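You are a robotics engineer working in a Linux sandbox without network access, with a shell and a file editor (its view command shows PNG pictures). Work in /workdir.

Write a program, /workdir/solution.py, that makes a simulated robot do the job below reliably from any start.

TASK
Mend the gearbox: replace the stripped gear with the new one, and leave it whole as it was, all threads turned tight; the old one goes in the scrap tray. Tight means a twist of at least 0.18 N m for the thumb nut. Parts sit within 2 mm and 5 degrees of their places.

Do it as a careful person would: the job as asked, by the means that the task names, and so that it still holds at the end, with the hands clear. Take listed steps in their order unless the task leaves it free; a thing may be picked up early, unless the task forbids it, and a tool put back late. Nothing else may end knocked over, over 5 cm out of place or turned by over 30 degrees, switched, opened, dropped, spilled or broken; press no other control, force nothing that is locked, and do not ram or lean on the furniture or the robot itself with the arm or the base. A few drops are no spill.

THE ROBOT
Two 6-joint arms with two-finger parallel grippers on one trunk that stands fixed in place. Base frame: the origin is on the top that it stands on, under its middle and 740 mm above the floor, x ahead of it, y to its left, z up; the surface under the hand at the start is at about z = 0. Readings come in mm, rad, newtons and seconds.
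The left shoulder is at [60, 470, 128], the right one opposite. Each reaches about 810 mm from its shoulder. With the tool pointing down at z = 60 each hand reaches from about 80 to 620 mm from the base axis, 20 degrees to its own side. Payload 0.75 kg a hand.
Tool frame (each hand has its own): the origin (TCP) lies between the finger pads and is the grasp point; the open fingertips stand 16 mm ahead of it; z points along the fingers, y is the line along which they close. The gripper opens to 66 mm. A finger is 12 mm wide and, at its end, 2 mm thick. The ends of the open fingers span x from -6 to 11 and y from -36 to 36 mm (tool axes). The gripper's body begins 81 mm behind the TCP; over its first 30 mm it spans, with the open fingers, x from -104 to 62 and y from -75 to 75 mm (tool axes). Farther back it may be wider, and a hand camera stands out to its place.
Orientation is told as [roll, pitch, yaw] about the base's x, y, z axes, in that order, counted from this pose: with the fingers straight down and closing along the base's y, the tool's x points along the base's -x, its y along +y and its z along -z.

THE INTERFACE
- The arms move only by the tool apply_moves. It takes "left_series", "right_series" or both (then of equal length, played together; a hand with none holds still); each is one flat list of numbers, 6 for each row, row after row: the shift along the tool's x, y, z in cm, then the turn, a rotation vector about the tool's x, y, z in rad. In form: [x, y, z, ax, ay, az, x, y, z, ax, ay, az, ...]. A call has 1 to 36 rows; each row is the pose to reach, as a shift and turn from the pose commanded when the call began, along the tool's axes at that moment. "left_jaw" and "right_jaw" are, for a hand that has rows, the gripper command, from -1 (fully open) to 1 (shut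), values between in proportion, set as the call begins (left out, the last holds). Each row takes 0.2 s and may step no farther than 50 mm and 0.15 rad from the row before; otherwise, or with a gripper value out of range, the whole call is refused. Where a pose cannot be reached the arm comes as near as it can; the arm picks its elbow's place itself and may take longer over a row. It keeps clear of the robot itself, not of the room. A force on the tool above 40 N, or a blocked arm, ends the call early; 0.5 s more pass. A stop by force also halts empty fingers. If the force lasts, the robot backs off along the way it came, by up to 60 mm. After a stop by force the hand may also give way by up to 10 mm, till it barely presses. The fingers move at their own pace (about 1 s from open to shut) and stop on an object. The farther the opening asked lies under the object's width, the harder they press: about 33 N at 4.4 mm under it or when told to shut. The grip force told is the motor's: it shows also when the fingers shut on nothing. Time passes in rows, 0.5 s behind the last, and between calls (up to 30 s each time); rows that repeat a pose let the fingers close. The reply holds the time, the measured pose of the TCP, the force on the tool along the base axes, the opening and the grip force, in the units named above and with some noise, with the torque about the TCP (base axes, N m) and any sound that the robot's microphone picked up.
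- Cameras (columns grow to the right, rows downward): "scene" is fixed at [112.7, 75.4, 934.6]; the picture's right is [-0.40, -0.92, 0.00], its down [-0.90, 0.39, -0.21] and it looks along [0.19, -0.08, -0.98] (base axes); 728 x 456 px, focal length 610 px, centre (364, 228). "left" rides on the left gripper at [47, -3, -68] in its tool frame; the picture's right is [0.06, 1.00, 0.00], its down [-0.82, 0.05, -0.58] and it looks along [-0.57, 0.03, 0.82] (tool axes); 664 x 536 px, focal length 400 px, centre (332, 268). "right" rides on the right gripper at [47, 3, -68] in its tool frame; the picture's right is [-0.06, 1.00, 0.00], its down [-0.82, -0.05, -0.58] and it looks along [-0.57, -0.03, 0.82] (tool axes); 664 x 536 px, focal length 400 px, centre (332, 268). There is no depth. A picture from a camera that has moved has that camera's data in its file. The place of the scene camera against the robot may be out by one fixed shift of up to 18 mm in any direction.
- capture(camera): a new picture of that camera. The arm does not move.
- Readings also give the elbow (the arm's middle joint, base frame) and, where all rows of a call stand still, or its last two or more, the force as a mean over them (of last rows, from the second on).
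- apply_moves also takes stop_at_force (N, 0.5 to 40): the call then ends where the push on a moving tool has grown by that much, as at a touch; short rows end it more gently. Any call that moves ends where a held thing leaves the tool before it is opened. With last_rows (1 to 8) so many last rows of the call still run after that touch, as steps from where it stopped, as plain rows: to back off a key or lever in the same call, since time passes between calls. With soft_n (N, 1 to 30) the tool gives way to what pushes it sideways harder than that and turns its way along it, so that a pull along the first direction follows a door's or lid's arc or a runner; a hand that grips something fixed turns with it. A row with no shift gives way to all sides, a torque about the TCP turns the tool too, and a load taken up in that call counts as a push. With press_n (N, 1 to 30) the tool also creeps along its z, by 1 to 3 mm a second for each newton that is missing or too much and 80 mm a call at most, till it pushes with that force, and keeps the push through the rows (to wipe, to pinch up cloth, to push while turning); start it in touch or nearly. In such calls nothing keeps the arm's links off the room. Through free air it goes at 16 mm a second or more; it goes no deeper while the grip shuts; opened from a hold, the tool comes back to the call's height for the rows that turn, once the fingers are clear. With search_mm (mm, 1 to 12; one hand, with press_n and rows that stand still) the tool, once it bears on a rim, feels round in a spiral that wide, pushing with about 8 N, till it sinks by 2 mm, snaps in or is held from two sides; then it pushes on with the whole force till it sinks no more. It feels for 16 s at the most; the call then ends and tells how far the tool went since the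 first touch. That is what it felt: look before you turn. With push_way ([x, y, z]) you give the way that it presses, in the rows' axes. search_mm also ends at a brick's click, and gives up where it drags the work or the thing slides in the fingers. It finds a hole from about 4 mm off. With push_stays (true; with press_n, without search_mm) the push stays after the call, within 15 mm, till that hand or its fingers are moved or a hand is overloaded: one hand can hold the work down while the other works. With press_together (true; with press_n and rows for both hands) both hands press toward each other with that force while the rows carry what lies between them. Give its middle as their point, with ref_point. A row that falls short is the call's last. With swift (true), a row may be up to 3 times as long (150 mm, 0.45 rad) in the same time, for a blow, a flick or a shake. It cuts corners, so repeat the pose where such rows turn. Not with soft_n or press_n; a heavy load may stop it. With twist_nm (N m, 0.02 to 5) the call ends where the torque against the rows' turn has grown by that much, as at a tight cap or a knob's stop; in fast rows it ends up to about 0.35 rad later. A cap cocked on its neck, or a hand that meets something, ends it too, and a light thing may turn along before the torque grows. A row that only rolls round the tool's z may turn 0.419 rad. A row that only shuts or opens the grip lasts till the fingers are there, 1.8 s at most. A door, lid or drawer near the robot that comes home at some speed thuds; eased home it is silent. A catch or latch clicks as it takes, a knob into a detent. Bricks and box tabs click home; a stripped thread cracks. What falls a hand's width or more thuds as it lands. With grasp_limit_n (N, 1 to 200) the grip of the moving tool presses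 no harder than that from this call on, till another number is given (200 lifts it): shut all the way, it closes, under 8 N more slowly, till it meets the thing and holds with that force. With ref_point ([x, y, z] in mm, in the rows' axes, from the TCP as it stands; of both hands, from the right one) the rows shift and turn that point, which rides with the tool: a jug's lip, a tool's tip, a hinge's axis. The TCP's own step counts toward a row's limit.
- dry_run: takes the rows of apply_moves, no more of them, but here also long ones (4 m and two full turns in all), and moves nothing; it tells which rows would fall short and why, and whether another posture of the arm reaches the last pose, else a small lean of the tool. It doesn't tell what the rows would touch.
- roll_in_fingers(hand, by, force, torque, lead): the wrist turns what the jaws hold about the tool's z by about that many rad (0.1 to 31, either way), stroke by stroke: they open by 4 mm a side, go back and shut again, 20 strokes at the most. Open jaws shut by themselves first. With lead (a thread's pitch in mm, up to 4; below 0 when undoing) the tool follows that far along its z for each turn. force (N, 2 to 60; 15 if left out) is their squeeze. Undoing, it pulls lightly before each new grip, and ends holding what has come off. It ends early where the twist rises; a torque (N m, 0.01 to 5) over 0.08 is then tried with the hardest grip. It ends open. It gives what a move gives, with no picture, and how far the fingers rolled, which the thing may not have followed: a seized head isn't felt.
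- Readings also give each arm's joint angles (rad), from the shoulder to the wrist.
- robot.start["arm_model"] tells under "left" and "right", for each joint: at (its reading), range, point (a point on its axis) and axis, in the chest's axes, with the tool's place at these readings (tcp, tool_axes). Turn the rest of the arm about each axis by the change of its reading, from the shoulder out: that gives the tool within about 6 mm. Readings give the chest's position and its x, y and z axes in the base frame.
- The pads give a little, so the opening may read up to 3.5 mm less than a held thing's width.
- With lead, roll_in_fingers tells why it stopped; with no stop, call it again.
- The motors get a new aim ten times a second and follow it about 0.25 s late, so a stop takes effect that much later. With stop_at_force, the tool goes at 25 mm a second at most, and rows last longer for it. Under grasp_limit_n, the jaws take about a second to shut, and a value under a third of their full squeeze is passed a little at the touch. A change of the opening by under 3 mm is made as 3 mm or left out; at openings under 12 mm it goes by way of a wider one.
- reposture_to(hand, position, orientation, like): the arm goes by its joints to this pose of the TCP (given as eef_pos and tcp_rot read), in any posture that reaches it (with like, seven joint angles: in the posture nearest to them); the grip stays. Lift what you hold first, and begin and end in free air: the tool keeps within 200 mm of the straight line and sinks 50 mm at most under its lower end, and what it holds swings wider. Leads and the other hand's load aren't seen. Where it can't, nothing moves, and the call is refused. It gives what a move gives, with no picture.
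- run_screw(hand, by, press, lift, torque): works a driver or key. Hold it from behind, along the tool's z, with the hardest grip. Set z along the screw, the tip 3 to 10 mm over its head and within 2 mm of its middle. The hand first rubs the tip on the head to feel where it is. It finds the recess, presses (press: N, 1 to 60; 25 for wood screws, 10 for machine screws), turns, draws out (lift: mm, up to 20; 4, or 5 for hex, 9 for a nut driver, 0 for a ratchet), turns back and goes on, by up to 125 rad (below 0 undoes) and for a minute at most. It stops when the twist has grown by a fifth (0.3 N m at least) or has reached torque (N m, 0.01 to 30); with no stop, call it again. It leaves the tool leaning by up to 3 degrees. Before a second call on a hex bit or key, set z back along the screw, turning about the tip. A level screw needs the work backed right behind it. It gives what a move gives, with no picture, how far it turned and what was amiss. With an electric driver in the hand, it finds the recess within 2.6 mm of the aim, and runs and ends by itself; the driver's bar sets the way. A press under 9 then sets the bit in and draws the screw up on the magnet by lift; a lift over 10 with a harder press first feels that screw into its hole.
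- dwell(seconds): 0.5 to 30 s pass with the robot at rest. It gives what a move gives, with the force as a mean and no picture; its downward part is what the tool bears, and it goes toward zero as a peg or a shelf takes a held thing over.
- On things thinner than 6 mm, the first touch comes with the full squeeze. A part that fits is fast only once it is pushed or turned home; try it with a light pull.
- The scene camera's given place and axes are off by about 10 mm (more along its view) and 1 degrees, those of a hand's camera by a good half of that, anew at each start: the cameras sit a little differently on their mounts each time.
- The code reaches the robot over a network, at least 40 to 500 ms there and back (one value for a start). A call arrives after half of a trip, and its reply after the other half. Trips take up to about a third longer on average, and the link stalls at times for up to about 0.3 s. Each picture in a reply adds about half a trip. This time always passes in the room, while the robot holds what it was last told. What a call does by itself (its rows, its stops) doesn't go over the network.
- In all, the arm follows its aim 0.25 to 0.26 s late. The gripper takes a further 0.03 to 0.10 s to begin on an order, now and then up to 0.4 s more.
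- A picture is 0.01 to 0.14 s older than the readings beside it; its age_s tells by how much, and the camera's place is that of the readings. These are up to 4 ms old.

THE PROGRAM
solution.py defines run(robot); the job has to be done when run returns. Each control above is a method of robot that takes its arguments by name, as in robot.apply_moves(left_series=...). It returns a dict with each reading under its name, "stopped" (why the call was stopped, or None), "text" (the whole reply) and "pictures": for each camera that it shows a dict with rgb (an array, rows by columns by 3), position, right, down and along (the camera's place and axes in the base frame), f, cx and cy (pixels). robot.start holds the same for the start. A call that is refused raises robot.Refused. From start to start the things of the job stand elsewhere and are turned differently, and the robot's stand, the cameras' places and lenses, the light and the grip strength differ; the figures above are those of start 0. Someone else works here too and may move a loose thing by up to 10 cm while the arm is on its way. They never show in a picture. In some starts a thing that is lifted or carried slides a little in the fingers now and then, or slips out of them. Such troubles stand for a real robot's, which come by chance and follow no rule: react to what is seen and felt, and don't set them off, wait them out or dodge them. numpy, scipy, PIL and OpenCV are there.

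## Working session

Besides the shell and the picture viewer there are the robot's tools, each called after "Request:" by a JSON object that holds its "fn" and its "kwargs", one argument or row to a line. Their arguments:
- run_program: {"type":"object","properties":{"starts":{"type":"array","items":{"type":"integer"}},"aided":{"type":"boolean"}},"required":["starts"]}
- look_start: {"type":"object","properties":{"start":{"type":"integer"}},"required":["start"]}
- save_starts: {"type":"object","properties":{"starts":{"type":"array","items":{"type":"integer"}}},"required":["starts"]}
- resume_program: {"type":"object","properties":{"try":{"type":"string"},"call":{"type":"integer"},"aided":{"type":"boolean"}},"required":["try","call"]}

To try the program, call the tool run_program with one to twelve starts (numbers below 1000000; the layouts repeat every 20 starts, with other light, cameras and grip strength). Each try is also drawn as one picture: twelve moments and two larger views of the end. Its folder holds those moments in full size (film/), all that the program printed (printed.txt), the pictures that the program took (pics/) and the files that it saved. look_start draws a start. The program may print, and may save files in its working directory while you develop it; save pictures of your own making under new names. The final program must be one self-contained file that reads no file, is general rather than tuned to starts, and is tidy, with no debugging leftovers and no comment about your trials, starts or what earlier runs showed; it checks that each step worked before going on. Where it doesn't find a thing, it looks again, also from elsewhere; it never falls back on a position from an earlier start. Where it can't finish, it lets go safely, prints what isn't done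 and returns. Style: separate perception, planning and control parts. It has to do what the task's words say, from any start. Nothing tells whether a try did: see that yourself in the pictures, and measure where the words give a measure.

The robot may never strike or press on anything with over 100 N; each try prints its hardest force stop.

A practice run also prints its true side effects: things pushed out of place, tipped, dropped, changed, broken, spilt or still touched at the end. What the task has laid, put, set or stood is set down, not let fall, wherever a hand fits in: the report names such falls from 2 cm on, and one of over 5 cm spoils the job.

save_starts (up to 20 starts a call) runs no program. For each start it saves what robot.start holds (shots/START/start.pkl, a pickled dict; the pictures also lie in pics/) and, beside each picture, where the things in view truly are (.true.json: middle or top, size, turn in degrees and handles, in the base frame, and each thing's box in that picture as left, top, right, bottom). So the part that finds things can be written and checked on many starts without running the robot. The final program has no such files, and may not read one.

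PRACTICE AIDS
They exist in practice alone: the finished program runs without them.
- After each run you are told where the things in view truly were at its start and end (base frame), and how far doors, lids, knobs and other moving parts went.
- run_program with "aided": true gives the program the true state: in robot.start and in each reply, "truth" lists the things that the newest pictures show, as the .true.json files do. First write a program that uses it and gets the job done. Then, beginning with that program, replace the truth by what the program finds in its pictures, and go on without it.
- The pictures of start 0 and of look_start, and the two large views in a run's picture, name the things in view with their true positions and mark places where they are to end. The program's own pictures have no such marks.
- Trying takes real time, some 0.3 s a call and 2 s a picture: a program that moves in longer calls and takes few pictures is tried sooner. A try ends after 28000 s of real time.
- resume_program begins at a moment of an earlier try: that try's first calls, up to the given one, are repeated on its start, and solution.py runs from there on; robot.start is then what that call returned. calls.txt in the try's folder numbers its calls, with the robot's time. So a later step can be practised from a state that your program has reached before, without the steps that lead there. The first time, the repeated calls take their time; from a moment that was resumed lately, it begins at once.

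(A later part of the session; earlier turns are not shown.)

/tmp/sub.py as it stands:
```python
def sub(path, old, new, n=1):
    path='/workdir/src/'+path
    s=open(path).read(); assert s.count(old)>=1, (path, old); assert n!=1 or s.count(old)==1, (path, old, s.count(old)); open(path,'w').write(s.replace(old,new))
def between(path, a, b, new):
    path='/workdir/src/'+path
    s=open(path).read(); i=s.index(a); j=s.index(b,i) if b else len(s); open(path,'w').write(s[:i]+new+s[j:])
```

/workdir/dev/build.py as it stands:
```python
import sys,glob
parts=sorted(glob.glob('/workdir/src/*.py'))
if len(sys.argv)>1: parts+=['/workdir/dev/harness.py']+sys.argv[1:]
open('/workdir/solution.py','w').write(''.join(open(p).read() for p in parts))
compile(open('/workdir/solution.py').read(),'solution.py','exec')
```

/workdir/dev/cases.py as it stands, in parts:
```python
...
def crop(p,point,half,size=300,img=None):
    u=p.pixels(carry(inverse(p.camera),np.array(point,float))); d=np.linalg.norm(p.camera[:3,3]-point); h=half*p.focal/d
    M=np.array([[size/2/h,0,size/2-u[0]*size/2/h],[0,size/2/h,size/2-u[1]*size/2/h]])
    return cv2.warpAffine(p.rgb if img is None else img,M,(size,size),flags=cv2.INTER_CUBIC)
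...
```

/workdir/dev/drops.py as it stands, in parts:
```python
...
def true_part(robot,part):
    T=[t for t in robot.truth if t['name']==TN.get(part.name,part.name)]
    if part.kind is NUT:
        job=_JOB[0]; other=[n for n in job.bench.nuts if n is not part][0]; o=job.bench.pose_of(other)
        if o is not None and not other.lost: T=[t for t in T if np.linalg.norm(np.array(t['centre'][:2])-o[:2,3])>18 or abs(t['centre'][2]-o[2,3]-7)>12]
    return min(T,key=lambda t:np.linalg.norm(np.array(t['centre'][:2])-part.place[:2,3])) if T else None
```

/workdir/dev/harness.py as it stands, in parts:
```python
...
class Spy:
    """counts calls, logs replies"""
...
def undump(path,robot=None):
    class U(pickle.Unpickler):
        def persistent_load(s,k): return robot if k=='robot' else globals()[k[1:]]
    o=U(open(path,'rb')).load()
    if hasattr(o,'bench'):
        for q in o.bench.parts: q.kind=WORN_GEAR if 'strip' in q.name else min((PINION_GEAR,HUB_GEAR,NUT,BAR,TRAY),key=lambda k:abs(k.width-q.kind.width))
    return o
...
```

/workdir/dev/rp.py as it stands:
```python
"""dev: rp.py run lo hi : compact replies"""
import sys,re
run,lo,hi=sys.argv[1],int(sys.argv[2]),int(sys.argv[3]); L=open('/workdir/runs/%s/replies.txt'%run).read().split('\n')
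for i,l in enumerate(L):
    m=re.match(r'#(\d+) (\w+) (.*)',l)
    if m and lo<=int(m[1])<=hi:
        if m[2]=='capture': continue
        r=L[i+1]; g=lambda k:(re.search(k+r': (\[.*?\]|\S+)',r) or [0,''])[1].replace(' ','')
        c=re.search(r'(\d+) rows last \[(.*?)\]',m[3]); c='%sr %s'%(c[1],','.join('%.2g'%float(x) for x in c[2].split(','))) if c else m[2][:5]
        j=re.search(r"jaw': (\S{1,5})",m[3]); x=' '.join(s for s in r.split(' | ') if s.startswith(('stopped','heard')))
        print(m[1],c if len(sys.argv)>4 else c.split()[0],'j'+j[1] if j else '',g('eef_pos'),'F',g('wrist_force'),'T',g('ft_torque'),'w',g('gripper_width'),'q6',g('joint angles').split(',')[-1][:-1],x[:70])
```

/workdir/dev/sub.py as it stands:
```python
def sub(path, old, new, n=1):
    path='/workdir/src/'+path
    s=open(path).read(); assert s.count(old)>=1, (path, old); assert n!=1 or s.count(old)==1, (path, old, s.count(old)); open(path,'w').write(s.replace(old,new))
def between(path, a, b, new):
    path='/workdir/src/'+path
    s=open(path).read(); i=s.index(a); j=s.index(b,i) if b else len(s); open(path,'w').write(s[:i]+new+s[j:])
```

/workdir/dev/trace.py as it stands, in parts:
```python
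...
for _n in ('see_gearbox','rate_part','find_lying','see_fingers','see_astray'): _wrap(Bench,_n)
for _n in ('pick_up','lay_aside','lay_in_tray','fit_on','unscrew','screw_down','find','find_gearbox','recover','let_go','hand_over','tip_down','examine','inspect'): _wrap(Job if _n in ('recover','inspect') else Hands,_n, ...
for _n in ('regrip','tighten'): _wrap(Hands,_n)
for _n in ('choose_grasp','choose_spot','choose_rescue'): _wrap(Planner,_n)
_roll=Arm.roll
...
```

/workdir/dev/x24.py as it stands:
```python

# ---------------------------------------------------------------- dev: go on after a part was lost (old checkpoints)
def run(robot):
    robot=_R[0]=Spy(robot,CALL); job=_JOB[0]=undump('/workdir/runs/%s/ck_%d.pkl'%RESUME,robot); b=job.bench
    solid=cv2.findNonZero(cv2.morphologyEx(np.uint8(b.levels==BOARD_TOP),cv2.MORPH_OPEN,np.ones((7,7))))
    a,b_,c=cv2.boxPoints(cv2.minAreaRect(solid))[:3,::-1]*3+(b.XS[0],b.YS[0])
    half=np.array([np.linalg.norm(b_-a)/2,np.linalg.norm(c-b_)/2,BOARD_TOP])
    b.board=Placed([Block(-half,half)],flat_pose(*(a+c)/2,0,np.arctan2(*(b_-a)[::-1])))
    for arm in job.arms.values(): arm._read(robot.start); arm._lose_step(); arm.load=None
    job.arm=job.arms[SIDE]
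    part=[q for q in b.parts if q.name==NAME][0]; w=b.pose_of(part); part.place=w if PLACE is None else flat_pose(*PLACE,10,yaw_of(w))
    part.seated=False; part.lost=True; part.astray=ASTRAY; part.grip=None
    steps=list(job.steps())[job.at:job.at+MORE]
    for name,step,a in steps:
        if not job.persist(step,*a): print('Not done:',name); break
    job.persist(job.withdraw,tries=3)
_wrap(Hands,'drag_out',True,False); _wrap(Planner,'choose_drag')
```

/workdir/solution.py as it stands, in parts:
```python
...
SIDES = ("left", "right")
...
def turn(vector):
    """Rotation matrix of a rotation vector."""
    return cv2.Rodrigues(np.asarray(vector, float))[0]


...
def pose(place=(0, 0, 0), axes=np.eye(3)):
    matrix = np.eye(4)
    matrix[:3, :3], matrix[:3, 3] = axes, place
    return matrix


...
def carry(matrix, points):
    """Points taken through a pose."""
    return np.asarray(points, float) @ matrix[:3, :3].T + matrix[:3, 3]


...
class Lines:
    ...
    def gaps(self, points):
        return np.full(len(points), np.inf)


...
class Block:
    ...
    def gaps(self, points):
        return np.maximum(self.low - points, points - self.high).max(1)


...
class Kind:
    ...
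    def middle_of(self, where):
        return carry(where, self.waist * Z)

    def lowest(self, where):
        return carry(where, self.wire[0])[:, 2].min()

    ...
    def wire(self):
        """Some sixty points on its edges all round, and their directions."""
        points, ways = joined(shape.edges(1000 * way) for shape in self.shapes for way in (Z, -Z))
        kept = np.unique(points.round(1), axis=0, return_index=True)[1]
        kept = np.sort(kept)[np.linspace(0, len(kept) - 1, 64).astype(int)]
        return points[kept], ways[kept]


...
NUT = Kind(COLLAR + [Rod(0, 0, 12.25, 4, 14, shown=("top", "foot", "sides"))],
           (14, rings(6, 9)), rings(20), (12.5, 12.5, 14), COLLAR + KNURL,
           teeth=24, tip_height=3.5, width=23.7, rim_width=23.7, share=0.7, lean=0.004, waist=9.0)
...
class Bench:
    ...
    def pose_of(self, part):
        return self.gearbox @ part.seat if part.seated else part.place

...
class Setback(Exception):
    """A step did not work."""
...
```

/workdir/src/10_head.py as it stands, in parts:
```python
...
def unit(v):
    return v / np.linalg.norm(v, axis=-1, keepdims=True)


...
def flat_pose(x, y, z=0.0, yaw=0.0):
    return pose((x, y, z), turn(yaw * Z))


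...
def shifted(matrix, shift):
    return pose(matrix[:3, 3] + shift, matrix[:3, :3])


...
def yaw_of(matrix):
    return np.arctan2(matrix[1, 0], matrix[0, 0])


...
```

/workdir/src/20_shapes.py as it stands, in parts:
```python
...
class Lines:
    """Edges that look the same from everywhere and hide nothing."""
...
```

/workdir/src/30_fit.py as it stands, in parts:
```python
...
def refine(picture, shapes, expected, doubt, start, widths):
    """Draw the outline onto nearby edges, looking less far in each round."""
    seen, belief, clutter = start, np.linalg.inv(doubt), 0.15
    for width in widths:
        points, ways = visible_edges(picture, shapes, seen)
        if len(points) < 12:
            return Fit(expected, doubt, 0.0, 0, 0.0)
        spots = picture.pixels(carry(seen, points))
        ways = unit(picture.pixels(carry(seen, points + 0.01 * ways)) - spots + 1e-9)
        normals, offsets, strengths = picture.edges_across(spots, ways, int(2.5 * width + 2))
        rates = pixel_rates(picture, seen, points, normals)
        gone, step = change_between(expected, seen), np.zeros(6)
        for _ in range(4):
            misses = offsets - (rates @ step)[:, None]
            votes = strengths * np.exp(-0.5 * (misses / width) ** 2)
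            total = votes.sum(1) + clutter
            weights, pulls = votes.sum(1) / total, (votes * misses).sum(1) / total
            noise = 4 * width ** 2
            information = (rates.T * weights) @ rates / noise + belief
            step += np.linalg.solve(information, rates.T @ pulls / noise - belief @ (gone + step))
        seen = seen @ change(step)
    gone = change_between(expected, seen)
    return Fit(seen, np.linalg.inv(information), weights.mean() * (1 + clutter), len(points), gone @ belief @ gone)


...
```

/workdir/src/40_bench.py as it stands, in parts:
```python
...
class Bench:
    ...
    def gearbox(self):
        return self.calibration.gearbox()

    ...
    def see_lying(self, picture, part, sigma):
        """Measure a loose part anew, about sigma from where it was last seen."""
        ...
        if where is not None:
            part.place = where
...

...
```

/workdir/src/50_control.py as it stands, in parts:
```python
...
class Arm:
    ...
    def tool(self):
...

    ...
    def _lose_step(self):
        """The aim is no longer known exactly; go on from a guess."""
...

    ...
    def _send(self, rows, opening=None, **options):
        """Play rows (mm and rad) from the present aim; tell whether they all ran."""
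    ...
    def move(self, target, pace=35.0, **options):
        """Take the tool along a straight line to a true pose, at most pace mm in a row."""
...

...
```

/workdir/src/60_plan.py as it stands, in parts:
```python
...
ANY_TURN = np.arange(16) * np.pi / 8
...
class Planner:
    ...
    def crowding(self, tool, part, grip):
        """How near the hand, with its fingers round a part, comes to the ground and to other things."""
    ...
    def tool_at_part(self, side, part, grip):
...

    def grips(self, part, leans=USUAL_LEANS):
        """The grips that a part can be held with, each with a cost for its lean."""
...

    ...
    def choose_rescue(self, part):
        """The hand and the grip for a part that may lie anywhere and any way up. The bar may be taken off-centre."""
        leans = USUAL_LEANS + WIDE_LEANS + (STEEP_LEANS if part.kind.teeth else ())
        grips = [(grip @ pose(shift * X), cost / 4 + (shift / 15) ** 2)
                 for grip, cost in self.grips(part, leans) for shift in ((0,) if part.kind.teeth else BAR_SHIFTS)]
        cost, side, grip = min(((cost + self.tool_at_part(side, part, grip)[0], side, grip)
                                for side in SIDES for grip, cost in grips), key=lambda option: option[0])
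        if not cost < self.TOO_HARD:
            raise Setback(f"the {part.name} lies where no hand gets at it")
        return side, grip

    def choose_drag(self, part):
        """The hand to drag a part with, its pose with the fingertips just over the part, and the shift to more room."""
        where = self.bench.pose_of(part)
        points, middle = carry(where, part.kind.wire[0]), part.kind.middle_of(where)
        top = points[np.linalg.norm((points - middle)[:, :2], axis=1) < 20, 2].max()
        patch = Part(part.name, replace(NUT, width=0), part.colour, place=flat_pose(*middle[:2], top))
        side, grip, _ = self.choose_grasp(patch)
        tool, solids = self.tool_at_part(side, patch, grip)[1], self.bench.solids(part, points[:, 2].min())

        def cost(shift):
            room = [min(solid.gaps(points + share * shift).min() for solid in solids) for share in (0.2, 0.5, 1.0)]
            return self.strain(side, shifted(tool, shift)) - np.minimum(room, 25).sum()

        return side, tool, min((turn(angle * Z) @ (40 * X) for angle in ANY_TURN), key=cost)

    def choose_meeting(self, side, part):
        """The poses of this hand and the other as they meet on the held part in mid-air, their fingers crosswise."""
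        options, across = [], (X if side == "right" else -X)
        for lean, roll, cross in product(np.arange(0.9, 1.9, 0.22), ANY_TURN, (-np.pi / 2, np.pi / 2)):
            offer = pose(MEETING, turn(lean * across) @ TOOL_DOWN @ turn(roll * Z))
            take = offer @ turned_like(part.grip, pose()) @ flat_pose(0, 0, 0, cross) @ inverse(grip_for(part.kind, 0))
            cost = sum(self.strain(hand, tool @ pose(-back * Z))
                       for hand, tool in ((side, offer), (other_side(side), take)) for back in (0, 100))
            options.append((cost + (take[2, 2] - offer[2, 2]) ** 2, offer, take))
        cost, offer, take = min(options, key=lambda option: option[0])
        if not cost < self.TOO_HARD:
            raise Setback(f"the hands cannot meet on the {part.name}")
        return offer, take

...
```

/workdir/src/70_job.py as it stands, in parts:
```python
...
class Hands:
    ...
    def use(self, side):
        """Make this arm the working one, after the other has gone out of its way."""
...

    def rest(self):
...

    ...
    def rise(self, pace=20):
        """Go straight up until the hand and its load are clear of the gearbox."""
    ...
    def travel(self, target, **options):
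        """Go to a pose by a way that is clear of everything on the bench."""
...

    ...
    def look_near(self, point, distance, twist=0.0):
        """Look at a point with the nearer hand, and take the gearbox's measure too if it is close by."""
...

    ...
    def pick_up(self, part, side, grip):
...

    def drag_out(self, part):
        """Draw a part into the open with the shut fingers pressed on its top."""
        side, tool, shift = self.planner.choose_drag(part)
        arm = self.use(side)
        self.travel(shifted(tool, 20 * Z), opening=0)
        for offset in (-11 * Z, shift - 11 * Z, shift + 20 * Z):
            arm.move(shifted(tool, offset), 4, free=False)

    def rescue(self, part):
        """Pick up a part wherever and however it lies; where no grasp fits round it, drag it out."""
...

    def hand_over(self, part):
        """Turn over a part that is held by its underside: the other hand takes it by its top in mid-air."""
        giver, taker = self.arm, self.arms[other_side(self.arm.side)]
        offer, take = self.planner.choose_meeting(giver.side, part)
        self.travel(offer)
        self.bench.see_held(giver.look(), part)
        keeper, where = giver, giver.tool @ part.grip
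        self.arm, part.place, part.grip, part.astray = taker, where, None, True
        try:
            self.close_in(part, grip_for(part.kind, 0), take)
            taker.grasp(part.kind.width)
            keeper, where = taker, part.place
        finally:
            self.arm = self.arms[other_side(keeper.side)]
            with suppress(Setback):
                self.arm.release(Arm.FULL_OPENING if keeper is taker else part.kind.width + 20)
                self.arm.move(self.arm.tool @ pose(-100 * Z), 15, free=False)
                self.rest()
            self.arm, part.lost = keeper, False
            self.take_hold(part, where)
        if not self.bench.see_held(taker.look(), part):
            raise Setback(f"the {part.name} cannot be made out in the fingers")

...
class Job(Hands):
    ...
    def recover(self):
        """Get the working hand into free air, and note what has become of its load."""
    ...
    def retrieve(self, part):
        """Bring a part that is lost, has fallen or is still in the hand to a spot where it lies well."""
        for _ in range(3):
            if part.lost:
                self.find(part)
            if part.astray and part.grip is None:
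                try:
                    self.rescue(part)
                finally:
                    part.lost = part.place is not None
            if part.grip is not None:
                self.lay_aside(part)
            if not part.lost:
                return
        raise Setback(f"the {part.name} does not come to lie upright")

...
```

View /tmp/m.png

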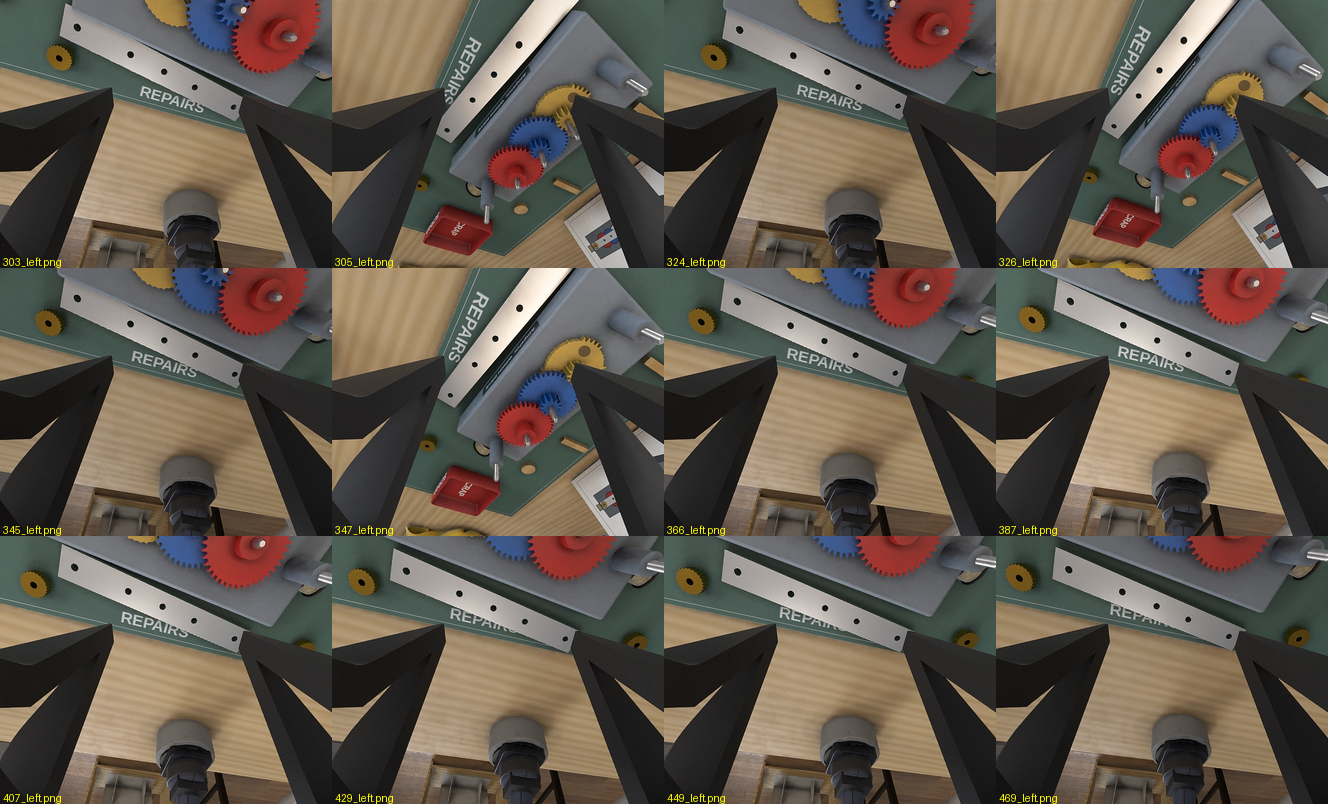

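```bash
cd /workdir; cat > dev/x25.py <<'E'

# ---------------------------------------------------------------- dev: ways to drag
def run(robot):
    robot=_R[0]=Spy(robot,RESUME[1]); job=_JOB[0]=undump('/workdir/runs/%s/ck_%d.pkl'%RESUME,robot); b=job.bench; b.board=Lines()
    def where(part):
        p=job.look_near(part.place[:3,3],230); t=true_part(robot,part)
        part.place=flat_pose(*t['centre'][:2],part.place[2,3],yaw_of(part.place)); b.see_lying(p,part,4); return np.array(t['centre'][:2])
    for name,mode,amount,way in TESTS:
        part=[q for q in b.parts if q.name==name][0]
        try:
            p0=where(part); side,tool,_=job.planner.choose_drag(part); arm=job.use(side); shift=np.r_[way,0.]; F=[]
            job.travel(shifted(tool,20*Z),opening=0)
            f=lambda: F.append((np.array(arm.reply[side+'_wrist_force']).round(0).tolist(),(arm.tool[:3,3]-tool[:3,3]).round(0).tolist()))
            if mode=='deep':
                for o in (-amount*Z,shift/2-amount*Z,shift-amount*Z): arm.move(shifted(tool,o),4,free=False); f()
            else:
                arm.move(shifted(tool,-2*Z),4,free=False)
                local=tool[:3,:3].T@shift
                arm._send([np.zeros(6)]*4+[np.r_[local*k/14,0,0,0] for k in range(1,15)]+[np.r_[local,0,0,0]]*2,press_n=amount); f(); arm._lose_step()
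            arm.move(shifted(arm.tool,25*Z),4,free=False); job.rise()
            print(name,mode,amount,way,'moved',(where(part)-p0).round(0),F)
        except Setback as e: print(name,mode,e); job.recover()
    job.rest()
E
cat > /tmp/opts.py <<'E'
RESUME=('045_start406',314); LAST_STEP=99
TESTS=[('bar','deep',11,(-20,0)),('bar','deep',16,(20,0)),('bar','press',4,(-20,0)),('bar','press',10,(20,0)),('bar','press',18,(-20,0)),('bar','deep',7,(20,0)),('left nut','press',8,(-25,0)),('left nut','deep',11,(25,0))]
E
python3 dev/build.py /tmp/opts.py dev/trace.py dev/drops.py dev/x25.py
```

```text
(no output)
```

Request:
{"fn": "resume_program", "kwargs": {
  "try": "045_start406",
  "call": 314,
  "aided": true
}}

```text
start 406: the program ran to its end; ended at 805 s after 91 calls; force stops 0; side effects: none; picture: runs/049_start406/film.png
truly, at the start (base frame, mm): gearbox housing middle [349.0, 84.0, 58.0], turned -86.0 degrees; new gear middle [285.0, 345.0, 20.0], turned 165.0 degrees; blue gear middle [331.0, 93.0, 65.0], turned -86.0 degrees; red gear middle [334.0, 55.0, 73.0], turned -86.0 degrees; bridge bar middle [332.0, 93.0, 89.0], turned -86.0 degrees; thumb nut middle [326.0, 187.0, 100.0], turned -86.0 degrees; thumb nut middle [337.0, -1.0, 100.0], turned -86.0 degrees; stripped gear middle [329.0, 132.0, 57.0], turned -86.0 degrees; scrap top [312.0, -187.0, 14.0], turned -91.0 degrees; scrap tray middle [312.0, -187.0, 23.0], turned -91.0 degrees; repair board middle [319.0, 80.0, 9.0], turned -91.0 degrees; gearbox leaflet middle [594.0, 132.0, 133.0], turned -94.0 degrees; duster middle [374.0, -421.0, 16.0], its own corners [[296.0, -471.0, 1.0], [269.0, -395.0, 10.0], [463.0, -411.0, 1.0], [377.0, -510.0, 4.0]], 30%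 lying open
truly, at the end (base frame, mm): gearbox housing middle [349.0, 84.0, 58.0], turned -86.0 degrees; new gear middle [285.0, 345.0, 20.0], turned 165.0 degrees; blue gear middle [332.0, 93.0, 65.0], turned -86.0 degrees; red gear middle [334.0, 54.0, 73.0], turned -86.0 degrees; bridge bar middle [223.0, 183.0, 14.0], turned -86.0 degrees; thumb nut middle [352.0, 291.0, 17.0], turned -107.0 degrees; thumb nut middle [259.0, -78.0, 17.0], turned -93.0 degrees; stripped gear middle [330.0, 132.0, 57.0], turned -86.0 degrees; scrap top [312.0, -188.0, 14.0], turned -91.0 degrees; duster middle [374.0, -421.0, 16.0], its own corners [[296.0, -471.0, 1.0], [269.0, -395.0, 10.0], [463.0, -411.0, 1.0], [377.0, -510.0, 4.0]], 30% lying open; scrap tray middle [312.0, -188.0, 23.0], turned -91.0 degrees; orange club t-shirt middle [350.0, 613.0, 39.0], its own corners (two of the hem, then the upper outer ends) [[355.0, 694.0, 6.0], [373.0, 618.0, 5.0], [252.0, 597.0, 5.0], [423.0, 674.0, 7.0]], the middle of its top edge [298.0, 521.0, 6.0], 17% lying open; laundry tub middle [340.0, 622.0, 45.0], turned 180.0 degrees; repair board middle [319.0, 80.0, 9.0], turned -91.0 degrees
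bar deep 11 (-20, 0) moved [-1.  0.] [([-2.0, 3.0, 18.0], [0.0, -2.0, -5.0]), ([6.0, -2.0, 6.0], [-2.0, -2.0, -4.0]), ([5.0, -2.0, 7.0], [-11.0, -3.0, -5.0])]
bar deep 16 (20, 0) moved [0. 0.] [([-4.0, 9.0, 34.0], [0.0, -1.0, -5.0]), ([-15.0, 17.0, 29.0], [1.0, -1.0, -5.0]), ([-18.0, 16.0, 30.0], [5.0, -4.0, -5.0])]
bar press 4 (-20, 0) moved [ 0. -1.] [([5.0, -0.0, 6.0], [-14.0, -1.0, -5.0])]
bar press 10 (20, 0) moved [1. 0.] [([-8.0, 3.0, 11.0], [11.0, 1.0, -6.0])]
bar press 18 (-20, 0) moved [0. 0.] [([10.0, 3.0, 19.0], [0.0, -1.0, -5.0])]
bar deep 7 (20, 0) moved [1. 0.] [([-1.0, 3.0, 14.0], [0.0, 0.0, -5.0]), ([-6.0, 5.0, 7.0], [6.0, -2.0, -5.0]), ([-6.0, 4.0, 7.0], [16.0, -3.0, -5.0])]
left nut press 8 (-25, 0) moved [-1. -3.] [([2.0, -0.0, 9.0], [-20.0, -1.0, -8.0])]
left nut deep 11 (25, 0) moved [ 2. -1.] [([0.0, 3.0, 11.0], [-0.0, -0.0, -8.0]), ([-7.0, 1.0, 7.0], [10.0, -2.0, -8.0]), ([-3.0, 2.0, 3.0], [25.0, -1.0, -8.0])]
```

```bash
cd /workdir; cat > /tmp/e.py <<'E'
exec(open('/workdir/dev/sub.py').read())
between('60_plan.py','    def choose_drag(self','    def choose_meeting(self','''    def choose_push(self, part):
        """The hand to push a part with, its pose with the fingertips behind the part, and the shift toward more room.

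        The bar is pushed at one end, along its length and to one side.
        """
        kind, where, options = part.kind, self.bench.pose_of(part), []
        points, solids = carry(where, kind.wire[0]), self.bench.solids(part, kind.lowest(where))
        ways = (product([turn(angle * Z) @ X for angle in ANY_TURN], [0]) if kind.teeth
                else product((where[:3, 0], -where[:3, 0]), (-0.5, 0.5)))
        for way, swerve in ways:
            shift = turn(swerve * Z) @ way * (1, 1, 0) * (50 if kind.teeth else 75)
            room = sum(min(25, *(solid.gaps(points + share * shift).min() for solid in solids)) for share in (0.2, 0.7))
            behind = pose(kind.middle_of(where) - (kind.size[0] + 16) * way - kind.waist * Z)
            fingertips = replace(part, kind=replace(NUT, width=0), seated=False, place=behind)
            for side, (grip, cost) in product(SIDES, self.grips(fingertips)):
                effort, tool = self.tool_at_part(side, fingertips, grip)
                effort += max(self.crowding(shifted(tool, share * shift), fingertips, grip) for share in (0.5, 1))
                if effort < self.TOO_HARD:
                    options.append((cost + effort - 2 * room, side, tool, shift))
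        if not options:
            raise Setback(f"the {part.name} lies where no hand gets at it")
        return min(options, key=lambda option: option[0])[1:]

''')
sub('60_plan.py','''        if not cost < self.TOO_HARD:
            raise Setback(f"the {part.name} lies where no hand gets at it")
        return side, grip
''','''        return (side, grip) if cost < self.TOO_HARD else None
''')
sub('60_plan.py','''"""The hand and the grip for a part that may lie anywhere and any way up. The bar may be taken off-centre."""''',
'''"""The hand and the grip, if any, for a part that lies anywhere, any way up. The bar may be taken off-centre."""''')
between('70_job.py','    def drag_out(self','    def hand_over(self','''    def push_out(self, part):
        """Push a part that no grasp fits round into the open, with the shut fingers."""
        part.lost = True
        side, tool, shift = self.planner.choose_push(part)
        part.misses += (tool,)
        arm = self.use(side)
        self.travel(shifted(tool, 25 * Z), opening=0)
        for offset in (0 * Z, shift):
            arm.move(shifted(tool, offset), 4, free=False, stop_at_force=20)
        self.rise(8)

''')
sub('70_job.py','''                try:
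                    self.rescue(part)
                finally:
''','''                grasp = self.planner.choose_rescue(part)
                try:
                    if grasp:
                        self.pick_up(part, *grasp)
                    else:
                        self.push_out(part)
                finally:
''')
E
python3 /tmp/e.py; sed -i 's/drag_out/push_out/; s/choose_drag/choose_push/' dev/x24.py; sed -i "s/'tip_down','examine'/'tip_down','push_out','examine'/; s/'choose_spot','choose_rescue')/'choose_spot','choose_rescue','choose_push')/" dev/trace.py; sed -i '/^_wrap(Hands,.push_out/d' dev/x24.py; python3 dev/build.py; awk 'length>120{print FILENAME": "FNR}' solution.py; grep -nE "DROP|FOUND|!!|== STEP" runs/044_start415/trace.txt | cut -c1-160 | tail -22; dev/b.sh - 0 3
```

```text
3:#1 t2 == STEP 0 survey CK
22:#32 t91 == STEP 1 take_out left nut CK
69:#122 t239 !! pick_up the part slipped out of the fingers
82:#138 t285 FOUND left nut [-94.   0. 100.] 0 seated TRUE [-89.  -2. 106.] 0
94:#154 t313 !! unscrew the part slipped out of the fingers
107:#176 t348 !! unscrew the part slipped out of the fingers
131:#220 t417 == STEP 2 take_out right nut CK
181:#316 t570 !! lay_aside the part slipped out of the fingers
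195:#332 t612 FOUND right nut [167.  30.  23.] 91  TRUE [172.  25.  23.] 90
196:#332 t612 !! choose_rescue the right nut lies where no hand gets at it
198:#333 t625 !! choose_rescue the right nut lies where no hand gets at it
200:#334 t630 !! choose_rescue the right nut lies where no hand gets at it
202:#335 t634 !! choose_rescue the right nut lies where no hand gets at it
204:#336 t638 !! choose_rescue the right nut lies where no hand gets at it
206:#337 t642 !! choose_rescue the right nut lies where no hand gets at it
```

Request:
{"fn": "run_program", "kwargs": {
  "starts": [502],
  "aided": true
}}

```text
start 502: the program ran to its end; ended at 504 s after 260 calls; force stops 0; side effects: none; picture: runs/050_start502/film.png
truly, at the start (base frame, mm): gearbox housing middle [324.0, 82.0, 58.0], turned -96.0 degrees; new gear middle [309.0, 336.0, 20.0], turned 76.0 degrees; blue gear middle [309.0, 94.0, 65.0], turned -96.0 degrees; red gear middle [305.0, 55.0, 73.0], turned -96.0 degrees; bridge bar middle [309.0, 94.0, 89.0], turned -96.0 degrees; thumb nut middle [319.0, 187.0, 100.0], turned -96.0 degrees; thumb nut middle [299.0, 0.0, 100.0], turned -96.0 degrees; stripped gear middle [313.0, 132.0, 57.0], turned -96.0 degrees; scrap top [325.0, -168.0, 14.0], turned -90.0 degrees; scrap tray middle [325.0, -168.0, 23.0], turned -90.0 degrees; repair board middle [325.0, 100.0, 9.0], turned -90.0 degrees; gearbox leaflet middle [589.0, 150.0, 133.0], turned -89.0 degrees; duster middle [375.0, -421.0, 16.0], its own corners [[297.0, -471.0, 1.0], [269.0, -394.0, 10.0], [463.0, -411.0, 1.0], [377.0, -510.0, 4.0]], 30% lying open
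truly, at the end (base frame, mm): gearbox housing middle [324.0, 82.0, 58.0], turned -96.0 degrees; new gear middle [309.0, 336.0, 20.0], turned 76.0 degrees; blue gear middle [309.0, 94.0, 65.0], turned -96.0 degrees; red gear middle [305.0, 55.0, 73.0], turned -96.0 degrees; bridge bar middle [140.0, 170.0, 4.0], turned -96.0 degrees; thumb nut middle [226.0, 247.0, 17.0], turned -162.0 degrees; thumb nut middle [220.0, 187.0, 17.0], turned -155.0 degrees; stripped gear middle [313.0, 132.0, 57.0], turned -96.0 degrees; scrap top [325.0, -168.0, 14.0], turned -90.0 degrees; duster middle [375.0, -421.0, 16.0], its own corners [[297.0, -471.0, 1.0], [269.0, -394.0, 10.0], [463.0, -411.0, 1.0], [377.0, -510.0, 4.0]], 30% lying open; scrap tray middle [325.0, -168.0, 23.0], turned -90.0 degrees; orange club t-shirt middle [350.0, 613.0, 39.0], its own corners (two of the hem, then the upper outer ends) [[354.0, 694.0, 6.0], [373.0, 618.0, 5.0], [251.0, 597.0, 5.0], [423.0, 674.0, 7.0]], the middle of its top edge [297.0, 521.0, 6.0], 17% lying open; laundry tub middle [340.0, 622.0, 45.0], turned -180.0 degrees; repair board middle [325.0, 100.0, 9.0], turned -90.0 degrees; gearbox leaflet middle [589.0, 150.0, 133.0], turned -89.0 degrees
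real 608 s
```

```bash
cd /workdir; ls runs/050_start502/ck*; grep "== STEP" runs/050_start502/trace.txt; python3 - <<'E'
s=open('/workdir/dev/x24.py').read()
s=s.replace("    steps=list(","""    if NUTS:
        job.look_near(b.gearbox[:3,3]-100*X,420); T=sorted([t['centre'] for t in robot.truth if t['name']=='thumb nut' and t['centre'][2]<40],key=lambda c:-c[1]); print(T)
        for n,c in zip(b.nuts,T): n.place=flat_pose(c[0],c[1],10)
    steps=list(""")
open('/workdir/dev/x24.py','w').write(s)
E
CK=$(grep "== STEP 3" runs/050_start502/trace.txt | sed 's/^#\([0-9]*\).*/\1/')
echo "RESUME=('050_start502',$CK); CALL=286; SIDE='left'; NAME='bar'; PLACE=(240,80); ASTRAY=True; MORE=1; LAST_STEP=99; NUTS=1" > /tmp/opts.py; python3 dev/build.py /tmp/opts.py dev/trace.py dev/x24.py
```

```text
runs/050_start502/ck_1.pkl
runs/050_start502/ck_127.pkl
runs/050_start502/ck_234.pkl
runs/050_start502/ck_257.pkl
runs/050_start502/ck_32.pkl
#1 t3 == STEP 0 survey CK
#32 t93 == STEP 1 take_out left nut CK
#127 t270 == STEP 2 take_out right nut CK
#234 t458 == STEP 3 take_out bar CK
```

Request:
{"fn": "resume_program", "kwargs": {
  "try": "048_start502",
  "call": 286,
  "aided": true
}}

```text
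start 502: the program ran to its end; ended at 937 s after 101 calls; force stops 0; side effects: none; picture: runs/051_start502/film.png
truly, at the start (base frame, mm): gearbox housing middle [324.0, 82.0, 58.0], turned -96.0 degrees; new gear middle [309.0, 336.0, 20.0], turned 76.0 degrees; blue gear middle [309.0, 94.0, 65.0], turned -96.0 degrees; red gear middle [305.0, 55.0, 73.0], turned -96.0 degrees; bridge bar middle [309.0, 94.0, 89.0], turned -96.0 degrees; thumb nut middle [319.0, 187.0, 100.0], turned -96.0 degrees; thumb nut middle [299.0, 0.0, 100.0], turned -96.0 degrees; stripped gear middle [313.0, 132.0, 57.0], turned -96.0 degrees; scrap top [325.0, -168.0, 14.0], turned -90.0 degrees; scrap tray middle [325.0, -168.0, 23.0], turned -90.0 degrees; repair board middle [325.0, 100.0, 9.0], turned -90.0 degrees; gearbox leaflet middle [589.0, 150.0, 133.0], turned -89.0 degrees; duster middle [375.0, -421.0, 16.0], its own corners [[297.0, -471.0, 1.0], [269.0, -394.0, 10.0], [463.0, -411.0, 1.0], [377.0, -510.0, 4.0]], 30% lying open
truly, at the end (base frame, mm): gearbox housing middle [324.0, 82.0, 58.0], turned -96.0 degrees; new gear middle [309.0, 336.0, 20.0], turned 76.0 degrees; blue gear middle [309.0, 93.0, 65.0], turned -96.0 degrees; red gear middle [304.0, 55.0, 73.0], turned -96.0 degrees; bridge bar middle [144.0, 165.0, 4.0], turned -95.0 degrees; thumb nut middle [217.0, 227.0, 17.0], turned -169.0 degrees; thumb nut middle [223.0, -82.0, 17.0], turned -83.0 degrees; stripped gear middle [313.0, 132.0, 57.0], turned -96.0 degrees; scrap top [325.0, -168.0, 14.0], turned -90.0 degrees; duster middle [375.0, -421.0, 16.0], its own corners [[297.0, -471.0, 1.0], [269.0, -394.0, 10.0], [463.0, -411.0, 1.0], [377.0, -510.0,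 4.0]], 30% lying open; scrap tray middle [325.0, -168.0, 23.0], turned -90.0 degrees; orange club t-shirt middle [350.0, 613.0, 39.0], its own corners (two of the hem, then the upper outer ends) [[354.0, 694.0, 6.0], [373.0, 618.0, 5.0], [251.0, 597.0, 5.0], [423.0, 674.0, 7.0]], the middle of its top edge [297.0, 521.0, 6.0], 17% lying open; laundry tub middle [340.0, 622.0, 45.0], turned -180.0 degrees; repair board middle [325.0, 100.0, 9.0], turned -90.0 degrees; gearbox leaflet middle [589.0, 150.0, 133.0], turned -89.0 degrees
[[220.0, 228.0, 17.0], [223.0, -82.0, 17.0]]
Setback: the bar does not come to lie upright.
```

```bash
cd /workdir; grep -vE "see_gearbox|rate_part" runs/051_start502/trace.txt | cut -c1-200; python3 dev/rp.py 051_start502 303 311 1 | cut -c1-200; grep "== STEP" runs/044_start415/trace.txt | tail -2; sed -n 182,186p runs/044_start415/trace.txt | cut -c1-150;  python3 dev/rp.py 044_start415 316 320
```

```text
#290 t625 == STEP 3 take_out bar CK
#290 t625 > find bar
#297 t642 > examine bar [237.5 112.5  20.3]
#303 t659   see_astray  bar [239.1 113.2  11.6] = True
#303 t659   choose_rescue bar = None
#303 t659 > push_out bar
#303 t659   choose_push bar = left [258.3 236.5  30.3] [-46.6 -58.8  -0. ]
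#308 t687 > find bar
#315 t705 > examine bar [229.7  69.6  17.9]
#321 t721   see_astray  bar [230.9  69.1  10.8] = True
#321 t721   choose_rescue bar = None
#321 t721 > push_out bar
#321 t721   choose_push bar = right [231.8 -56.2  30.6] [-37.3  65.1   0. ]
#328 t754 > find bar
#336 t777 > examine bar [230.7  98.   14.5]
#342 t794   see_astray  bar [231.1  97.3  10.9] = True
#342 t794   choose_rescue bar = None
#342 t794 > push_out bar
#342 t794   choose_push bar = left [238.8 221.4  30.4] [-39.8 -63.5  -0. ]
#348 t830 > recover
#349 t832 > find bar
#356 t854 > examine bar [223.8  51.9  18.5]
#362 t874   see_astray  bar [224.5  51.8  10.3] = True
#362 t874   choose_rescue bar = left [54.3  0.  36.5]
#362 t874 > pick_up bar left [54.3  0.  36.5]
#371 t900   settle 3 0.47 stretch 344
#372 t901   settle 0 0.62 stretch 344
#376 t911 > lay_aside bar
#376 t911   choose_spot left bar [55.1 -0.2 37.6] [222.5  61.4 118.8] None = [145. 168.   0.] [150.4 231.6  19.4]
#380 t920 > let_go bar
#384 t925 > recover
304 22r -12,7,2,0.12,-0.12,1.5 j1.0} [259.4,239.1,140.6] F [2.1,-3.4,0.0] T [0.05,0.05,0.02] w 0.0 q6 0.154 
305 7r 1.5,-0.39,8.8,0.0017,0.02,0.00099  [258.1,240.1,55.5] F [1.5,0.0,2.4] T [0.02,0.06,0.0] w 0.0 q6 0.168 
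306 10r 0.27,-0.14,2.6,0.0018,0.0029,0.0089  [258.2,237.0,29.3] F [0.5,0.5,2.1] T [0.03,0.06,0.0] w 0.0 q6 0.171 
307 27r -0.91,-7.6,-0.17,0.0014,-0.011,-0.0042  [216.0,183.3,29.3] F [-0.7,6.0,4.0] T [-0.05,-0.06,-0.06] w 0.0 q6 0.445 
308 21r -1.8,0.93,-11,-0.0049,-0.012,-0.015  [216.3,184.3,137.1] F [0.6,-0.5,-2.4] T [-0.06,-0.03,-0.02] w 0.0 q6 0.408 
309 7r -2.4,-0.72,-6.5,0.018,0.16,0.33 j-1.0} [221.6,168.7,211.7] F [-2.1,3.3,-2.0] T [-0.03,-0.07,0.06] w 66.0 q6 0.035 
311 21r -4,-6.8,-0.33,0.0081,-0.0074,-1.5 j-1.0} [186.7,101.9,212.3] F [-1.5,4.4,-1.6] T [-0.03,-0.05,-0.07] w 66.0 q6 1.691 
#32 t91 == STEP 1 take_out left nut CK
#220 t417 == STEP 2 take_out right nut CK
#316 t570 > recover
#319 t574 > find right nut
#321 t579   see_gearbox  = True [0.92 n575 c0 d(-1.0 -0.0 0.2|-0.0 0.0)]
#323 t584   see_gearbox  = True [0.89 n356 c2 d(0.8 -0.4 -0.3|-0.1 -0.1)]
#326 t594   see_gearbox  = True [0.93 n294 c1 d(-0.7 -0.0 0.1|0.0 0.1)]
316 25r  [295.1,-129.8,145.1] F [-0.2,0.1,0.1] T [-0.05,0.05,0.0] w 0.0 q6 -1.679 stopped in row 14 (right hand): the held thing left the tool; the comm
317 5r  [294.4,-129.4,145.4] F [-1.4,-0.3,-0.2] T [0.02,-0.06,-0.04] w 0.0 q6 -1.679 
318 3r j-0.09 [294.0,-130.2,145.3] F [-0.9,-1.5,-1.0] T [0.05,-0.03,0.02] w 36.0 q6 -1.679 
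319 repos  [294.5,-130.6,145.3] F [0.8,-0.2,-1.1] T [0.05,0.0,0.04] w 36.0 q6 -1.679 
320 21r j-1.0} [268.7,-173.0,224.4] F [-0.4,-0.3,-3.2] T [0.04,-0.03,0.03] w 65.9 q6 0.012 
```

```bash
cd /workdir; cat > /tmp/e.py <<'E'
exec(open('/workdir/dev/sub.py').read())
sub('60_plan.py','(-0.5, 0.5)))\n        for way','(-0.35, 0.35)))\n        for way')
sub('60_plan.py','(50 if kind.teeth else 75)','(50 if kind.teeth else 100)')
sub('60_plan.py','pose(kind.middle_of(where) - (kind.size[0] + 16) * way - kind.waist * Z)','pose(kind.middle_of(where) - kind.size[0] * way - 16 * unit(shift) - kind.waist * Z)')
sub('60_plan.py','''"""The hand and the grip, if any, for a part that lies anywhere, any way up. The bar may be taken off-centre."""''',
'''"""The hand and grip, if any, for a part that lies anywhere, any way up. The bar may be taken off-centre."""''')
sub('70_job.py','''        for _ in range(3):
            if part.lost:''','''        for _ in range(4):
            if part.lost:''')
E
python3 /tmp/e.py; python3 dev/build.py /tmp/opts.py dev/trace.py dev/x24.py
```

```text
(no output)
```

Request:
{"fn": "resume_program", "kwargs": {
  "try": "048_start502",
  "call": 286,
  "aided": true
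}}

```text
start 502: the program ran to its end; ended at 810 s after 63 calls; force stops 0; side effects: none; picture: runs/052_start502/film.png
truly, at the start (base frame, mm): gearbox housing middle [324.0, 82.0, 58.0], turned -96.0 degrees; new gear middle [309.0, 336.0, 20.0], turned 76.0 degrees; blue gear middle [309.0, 94.0, 65.0], turned -96.0 degrees; red gear middle [305.0, 55.0, 73.0], turned -96.0 degrees; bridge bar middle [309.0, 94.0, 89.0], turned -96.0 degrees; thumb nut middle [319.0, 187.0, 100.0], turned -96.0 degrees; thumb nut middle [299.0, 0.0, 100.0], turned -96.0 degrees; stripped gear middle [313.0, 132.0, 57.0], turned -96.0 degrees; scrap top [325.0, -168.0, 14.0], turned -90.0 degrees; scrap tray middle [325.0, -168.0, 23.0], turned -90.0 degrees; repair board middle [325.0, 100.0, 9.0], turned -90.0 degrees; gearbox leaflet middle [589.0, 150.0, 133.0], turned -89.0 degrees; duster middle [375.0, -421.0, 16.0], its own corners [[297.0, -471.0, 1.0], [269.0, -394.0, 10.0], [463.0, -411.0, 1.0], [377.0, -510.0, 4.0]], 30% lying open
truly, at the end (base frame, mm): 
[[220.0, 228.0, 17.0], [223.0, -82.0, 17.0]]
```

```bash
cd /workdir; grep -E "choose_|see_astray|!!|recover" runs/052_start502/trace.txt | cut -c1-200; echo "RESUME=('044_start415',220); CALL=319; SIDE='right'; NAME='right nut'; PLACE=(300,-140); ASTRAY=True; MORE=1; LAST_STEP=99; NUTS=0" > /tmp/opts.py; python3 dev/build.py /tmp/opts.py dev/trace.py dev/x24.py
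```

```text
#303 t663   see_astray  bar [239.1 113.   10.8] = True
#303 t663   choose_rescue bar = None
#303 t663   choose_push bar = left [263.6 234.6  30.2] [-49.6 -86.8  -0. ]
#321 t735   see_astray  bar [230.   38.1  11.2] = True
#321 t735   choose_rescue bar = right [-49.3  -0.   44.9]
#338 t782   choose_spot right bar [-49.9   0.2  45.3] [224.5  25.7 123.6] None = [ 136. -174.    0.] [ 151.6 -236.4   19.9]
#346 t798 > recover
```

Request:
{"fn": "resume_program", "kwargs": {
  "try": "044_start415",
  "call": 319,
  "aided": true
}}

```text
start 415: the program ran to its end; ended at 803 s after 77 calls; force stops 0; side effects: none; picture: runs/053_start415/film.png
truly, at the start (base frame, mm): gearbox housing middle [395.0, -9.0, 58.0], turned -117.0 degrees; new gear middle [336.0, 261.0, 20.0], turned 65.0 degrees; blue gear middle [385.0, 8.0, 65.0], turned -117.0 degrees; red gear middle [367.0, -27.0, 73.0], turned -117.0 degrees; bridge bar middle [385.0, 8.0, 89.0], turned -117.0 degrees; thumb nut middle [427.0, 92.0, 100.0], turned -117.0 degrees; thumb nut middle [342.0, -76.0, 100.0], turned -117.0 degrees; stripped gear middle [402.0, 42.0, 57.0], turned -117.0 degrees; scrap top [369.0, -223.0, 14.0], turned -89.0 degrees; scrap tray middle [369.0, -223.0, 23.0], turned -89.0 degrees; repair board middle [365.0, 45.0, 9.0], turned -89.0 degrees; gearbox leaflet middle [655.0, 61.0, 133.0], turned -87.0 degrees; duster middle [424.0, -471.0, 16.0], its own corners [[346.0, -521.0, 1.0], [319.0, -445.0, 10.0], [513.0, -461.0, 1.0], [427.0, -560.0, 4.0]], 30% lying open
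truly, at the end (base frame, mm): gearbox housing middle [394.0, -7.0, 57.0], turned -116.0 degrees; new gear middle [336.0, 261.0, 20.0], turned 65.0 degrees; blue gear middle [384.0, 9.0, 65.0], turned -116.0 degrees; red gear middle [367.0, -26.0, 73.0], turned -116.0 degrees; bridge bar middle [384.0, 9.0, 89.0], turned -116.0 degrees; thumb nut middle [387.0, 195.0, 17.0], turned -168.0 degrees; thumb nut middle [274.0, -173.0, 17.0], turned -44.0 degrees; stripped gear middle [401.0, 44.0, 57.0], turned -116.0 degrees; scrap top [370.0, -225.0, 14.0], turned -88.0 degrees; scrap tray middle [370.0, -225.0, 23.0], turned -88.0 degrees; duster middle [424.0, -471.0, 16.0], its own corners [[346.0, -521.0, 1.0], [319.0, -445.0, 10.0], [513.0, -461.0, 1.0], [427.0, -560.0, 4.0]], 30% lying open; orange club t-shirt middle [400.0, 563.0, 39.0], its own corners (two of the hem, then the upper outer ends) [[405.0, 644.0, 6.0], [423.0, 568.0, 5.0], [302.0, 547.0, 5.0], [473.0, 624.0, 7.0]], the middle of its top edge [348.0, 471.0, 6.0], 17% lying open; laundry tub middle [390.0, 572.0, 45.0], turned 180.0 degrees; repair board middle [365.0, 45.0, 9.0], turned -89.0 degrees
Setback: the part slipped out of the fingers.
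```

```bash
cd /workdir; grep -E "choose_|see_astray|!!|recover|> " runs/053_start415/trace.txt | cut -c1-200
```

```text
#320 t575 > find right nut
#328 t595 > examine right nut [ 341.7 -149.4   25.1]
#334 t614   see_astray  right nut [ 344.  -151.2   36.9] = True
#334 t614   choose_rescue right nut = right [-8.2  0.   5.3]
#334 t614 > pick_up right nut right [-8.2  0.   5.3]
#346 t652 !! pick_up the part slipped out of the fingers
#346 t652 > recover
#350 t658 > find right nut
#357 t677 > examine right nut [ 423.  -120.3   23.3]
#363 t696   see_astray  right nut [ 422.8 -128.    30.9] = True
#363 t696   choose_rescue right nut = right [9. 0. 9.]
#363 t696 > pick_up right nut right [9. 0. 9.]
#374 t727 > lay_aside right nut
#374 t727 > tip_down right nut
#374 t727   choose_spot right right nut [ 7.5  0.  19.9] [ 421.3 -123.3  139.6] = [ 289. -168.   10.] [ 283.9 -168.1   30.7]
#377 t742 > let_go right nut
#380 t746 > find right nut
#388 t768 > examine right nut [ 278.  -169.7   18.3]
#394 t786   see_astray  right nut [ 281.6 -172.1   12.9] = True
#394 t786 > recover
```

```bash
cd /workdir; echo "RESUME=('045_start411',241); CALL=258; SIDE='right'; NAME='bar'; PLACE=(160,-140); ASTRAY=True; MORE=1; LAST_STEP=99; NUTS=0" > /tmp/opts.py; python3 dev/build.py /tmp/opts.py dev/trace.py dev/x24.py; ls runs/052_start502 runs/052_start502/film | grep -v "^[ip]_" | tr '\n' ' '; python3 -c "
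from PIL import Image
im=Image.open('runs/052_start502/film.png'); im.crop((0,im.height*2//5,im.width,im.height)).save('/tmp/m.png')"
```

```text
runs/052_start502: calls.txt ck_290.pkl film film.png pics printed.txt replies.txt solution.py trace.txt  runs/052_start502/film: 00_611s.png 01_651s.png 02_651s.png 03_692s.png 04_692s.png 05_729s.png 06_729s.png 07_768s.png 08_768s.png 09_809s.png 10_809s.png 11_810s.png 
```

Request:
{"fn": "resume_program", "kwargs": {
  "try": "045_start411",
  "call": 258,
  "aided": true
}}

```text
start 411: the program ran to its end; ended at 610 s after 55 calls; force stops 0; side effects: none; picture: runs/054_start411/film.png
truly, at the start (base frame, mm): gearbox housing middle [264.0, -33.0, 58.0], turned -92.0 degrees; new gear middle [170.0, 210.0, 17.0], turned 129.0 degrees; blue gear middle [247.0, -23.0, 65.0], turned -92.0 degrees; red gear middle [246.0, -62.0, 73.0], turned -92.0 degrees; bridge bar middle [247.0, -23.0, 89.0], turned -92.0 degrees; thumb nut middle [250.0, 71.0, 100.0], turned -92.0 degrees; thumb nut middle [244.0, -117.0, 100.0], turned -92.0 degrees; stripped gear middle [249.0, 16.0, 57.0], turned -92.0 degrees; scrap top [312.0, -228.0, 14.0], turned -92.0 degrees; scrap tray middle [312.0, -228.0, 23.0], turned -92.0 degrees; repair board middle [320.0, 40.0, 9.0], turned -92.0 degrees; gearbox leaflet middle [591.0, 96.0, 133.0], turned -90.0 degrees; duster middle [375.0, -471.0, 16.0], its own corners [[297.0, -521.0, 1.0], [269.0, -444.0, 10.0], [463.0, -461.0, 1.0], [377.0, -560.0, 4.0]], 30% lying open
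truly, at the end (base frame, mm): gearbox housing middle [264.0, -33.0, 58.0], turned -92.0 degrees; new gear middle [170.0, 210.0, 16.0], turned 129.0 degrees; blue gear middle [247.0, -23.0, 65.0], turned -92.0 degrees; red gear middle [246.0, -62.0, 73.0], turned -92.0 degrees; bridge bar middle [130.0, -169.0, 4.0], turned -98.0 degrees; thumb nut middle [277.0, 179.0, 17.0], turned -117.0 degrees; thumb nut middle [215.0, -223.0, 17.0], turned -180.0 degrees; stripped gear middle [249.0, 16.0, 57.0], turned -92.0 degrees; scrap top [312.0, -228.0, 14.0], turned -92.0 degrees; duster middle [375.0, -471.0, 16.0], its own corners [[297.0, -521.0, 1.0], [269.0, -444.0, 10.0], [463.0, -461.0, 1.0], [377.0, -560.0, 4.0]], 30% lying open; scrap tray middle [312.0, -228.0, 23.0], turned -92.0 degrees; orange club t-shirt middle [350.0, 563.0, 39.0], its own corners (two of the hem, then the upper outer ends) [[354.0, 644.0, 6.0], [373.0, 568.0, 5.0], [251.0, 547.0, 5.0], [423.0, 624.0, 7.0]], the middle of its top edge [297.0, 471.0, 6.0], 17% lying open; laundry tub middle [340.0, 572.0, 45.0], turned -180.0 degrees; repair board middle [321.0, 40.0, 9.0], turned -92.0 degrees
```

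```bash
cd /workdir; grep -E "choose_|see_astray|!!|recover" runs/054_start411/trace.txt | cut -c1-200
```

```text
#273 t493   see_astray  bar [ 163.4 -139.8    0.1] = True
#273 t493   choose_rescue bar = None
#273 t493   choose_push bar = right [ 166.4 -263.3   20. ] [-32.3  94.7   0. ]
#291 t559   see_astray  bar [156.  -58.8  -0.8] = True
#291 t559   choose_rescue bar = right [-28.2  -0.   22.8]
#302 t588   choose_spot right bar [-28.8  -0.1  22.8] [154.8 -62.8 121.6] None = [ 136. -165.    0.] [ 132.3 -196.6   18.3]
#310 t600 > recover
```

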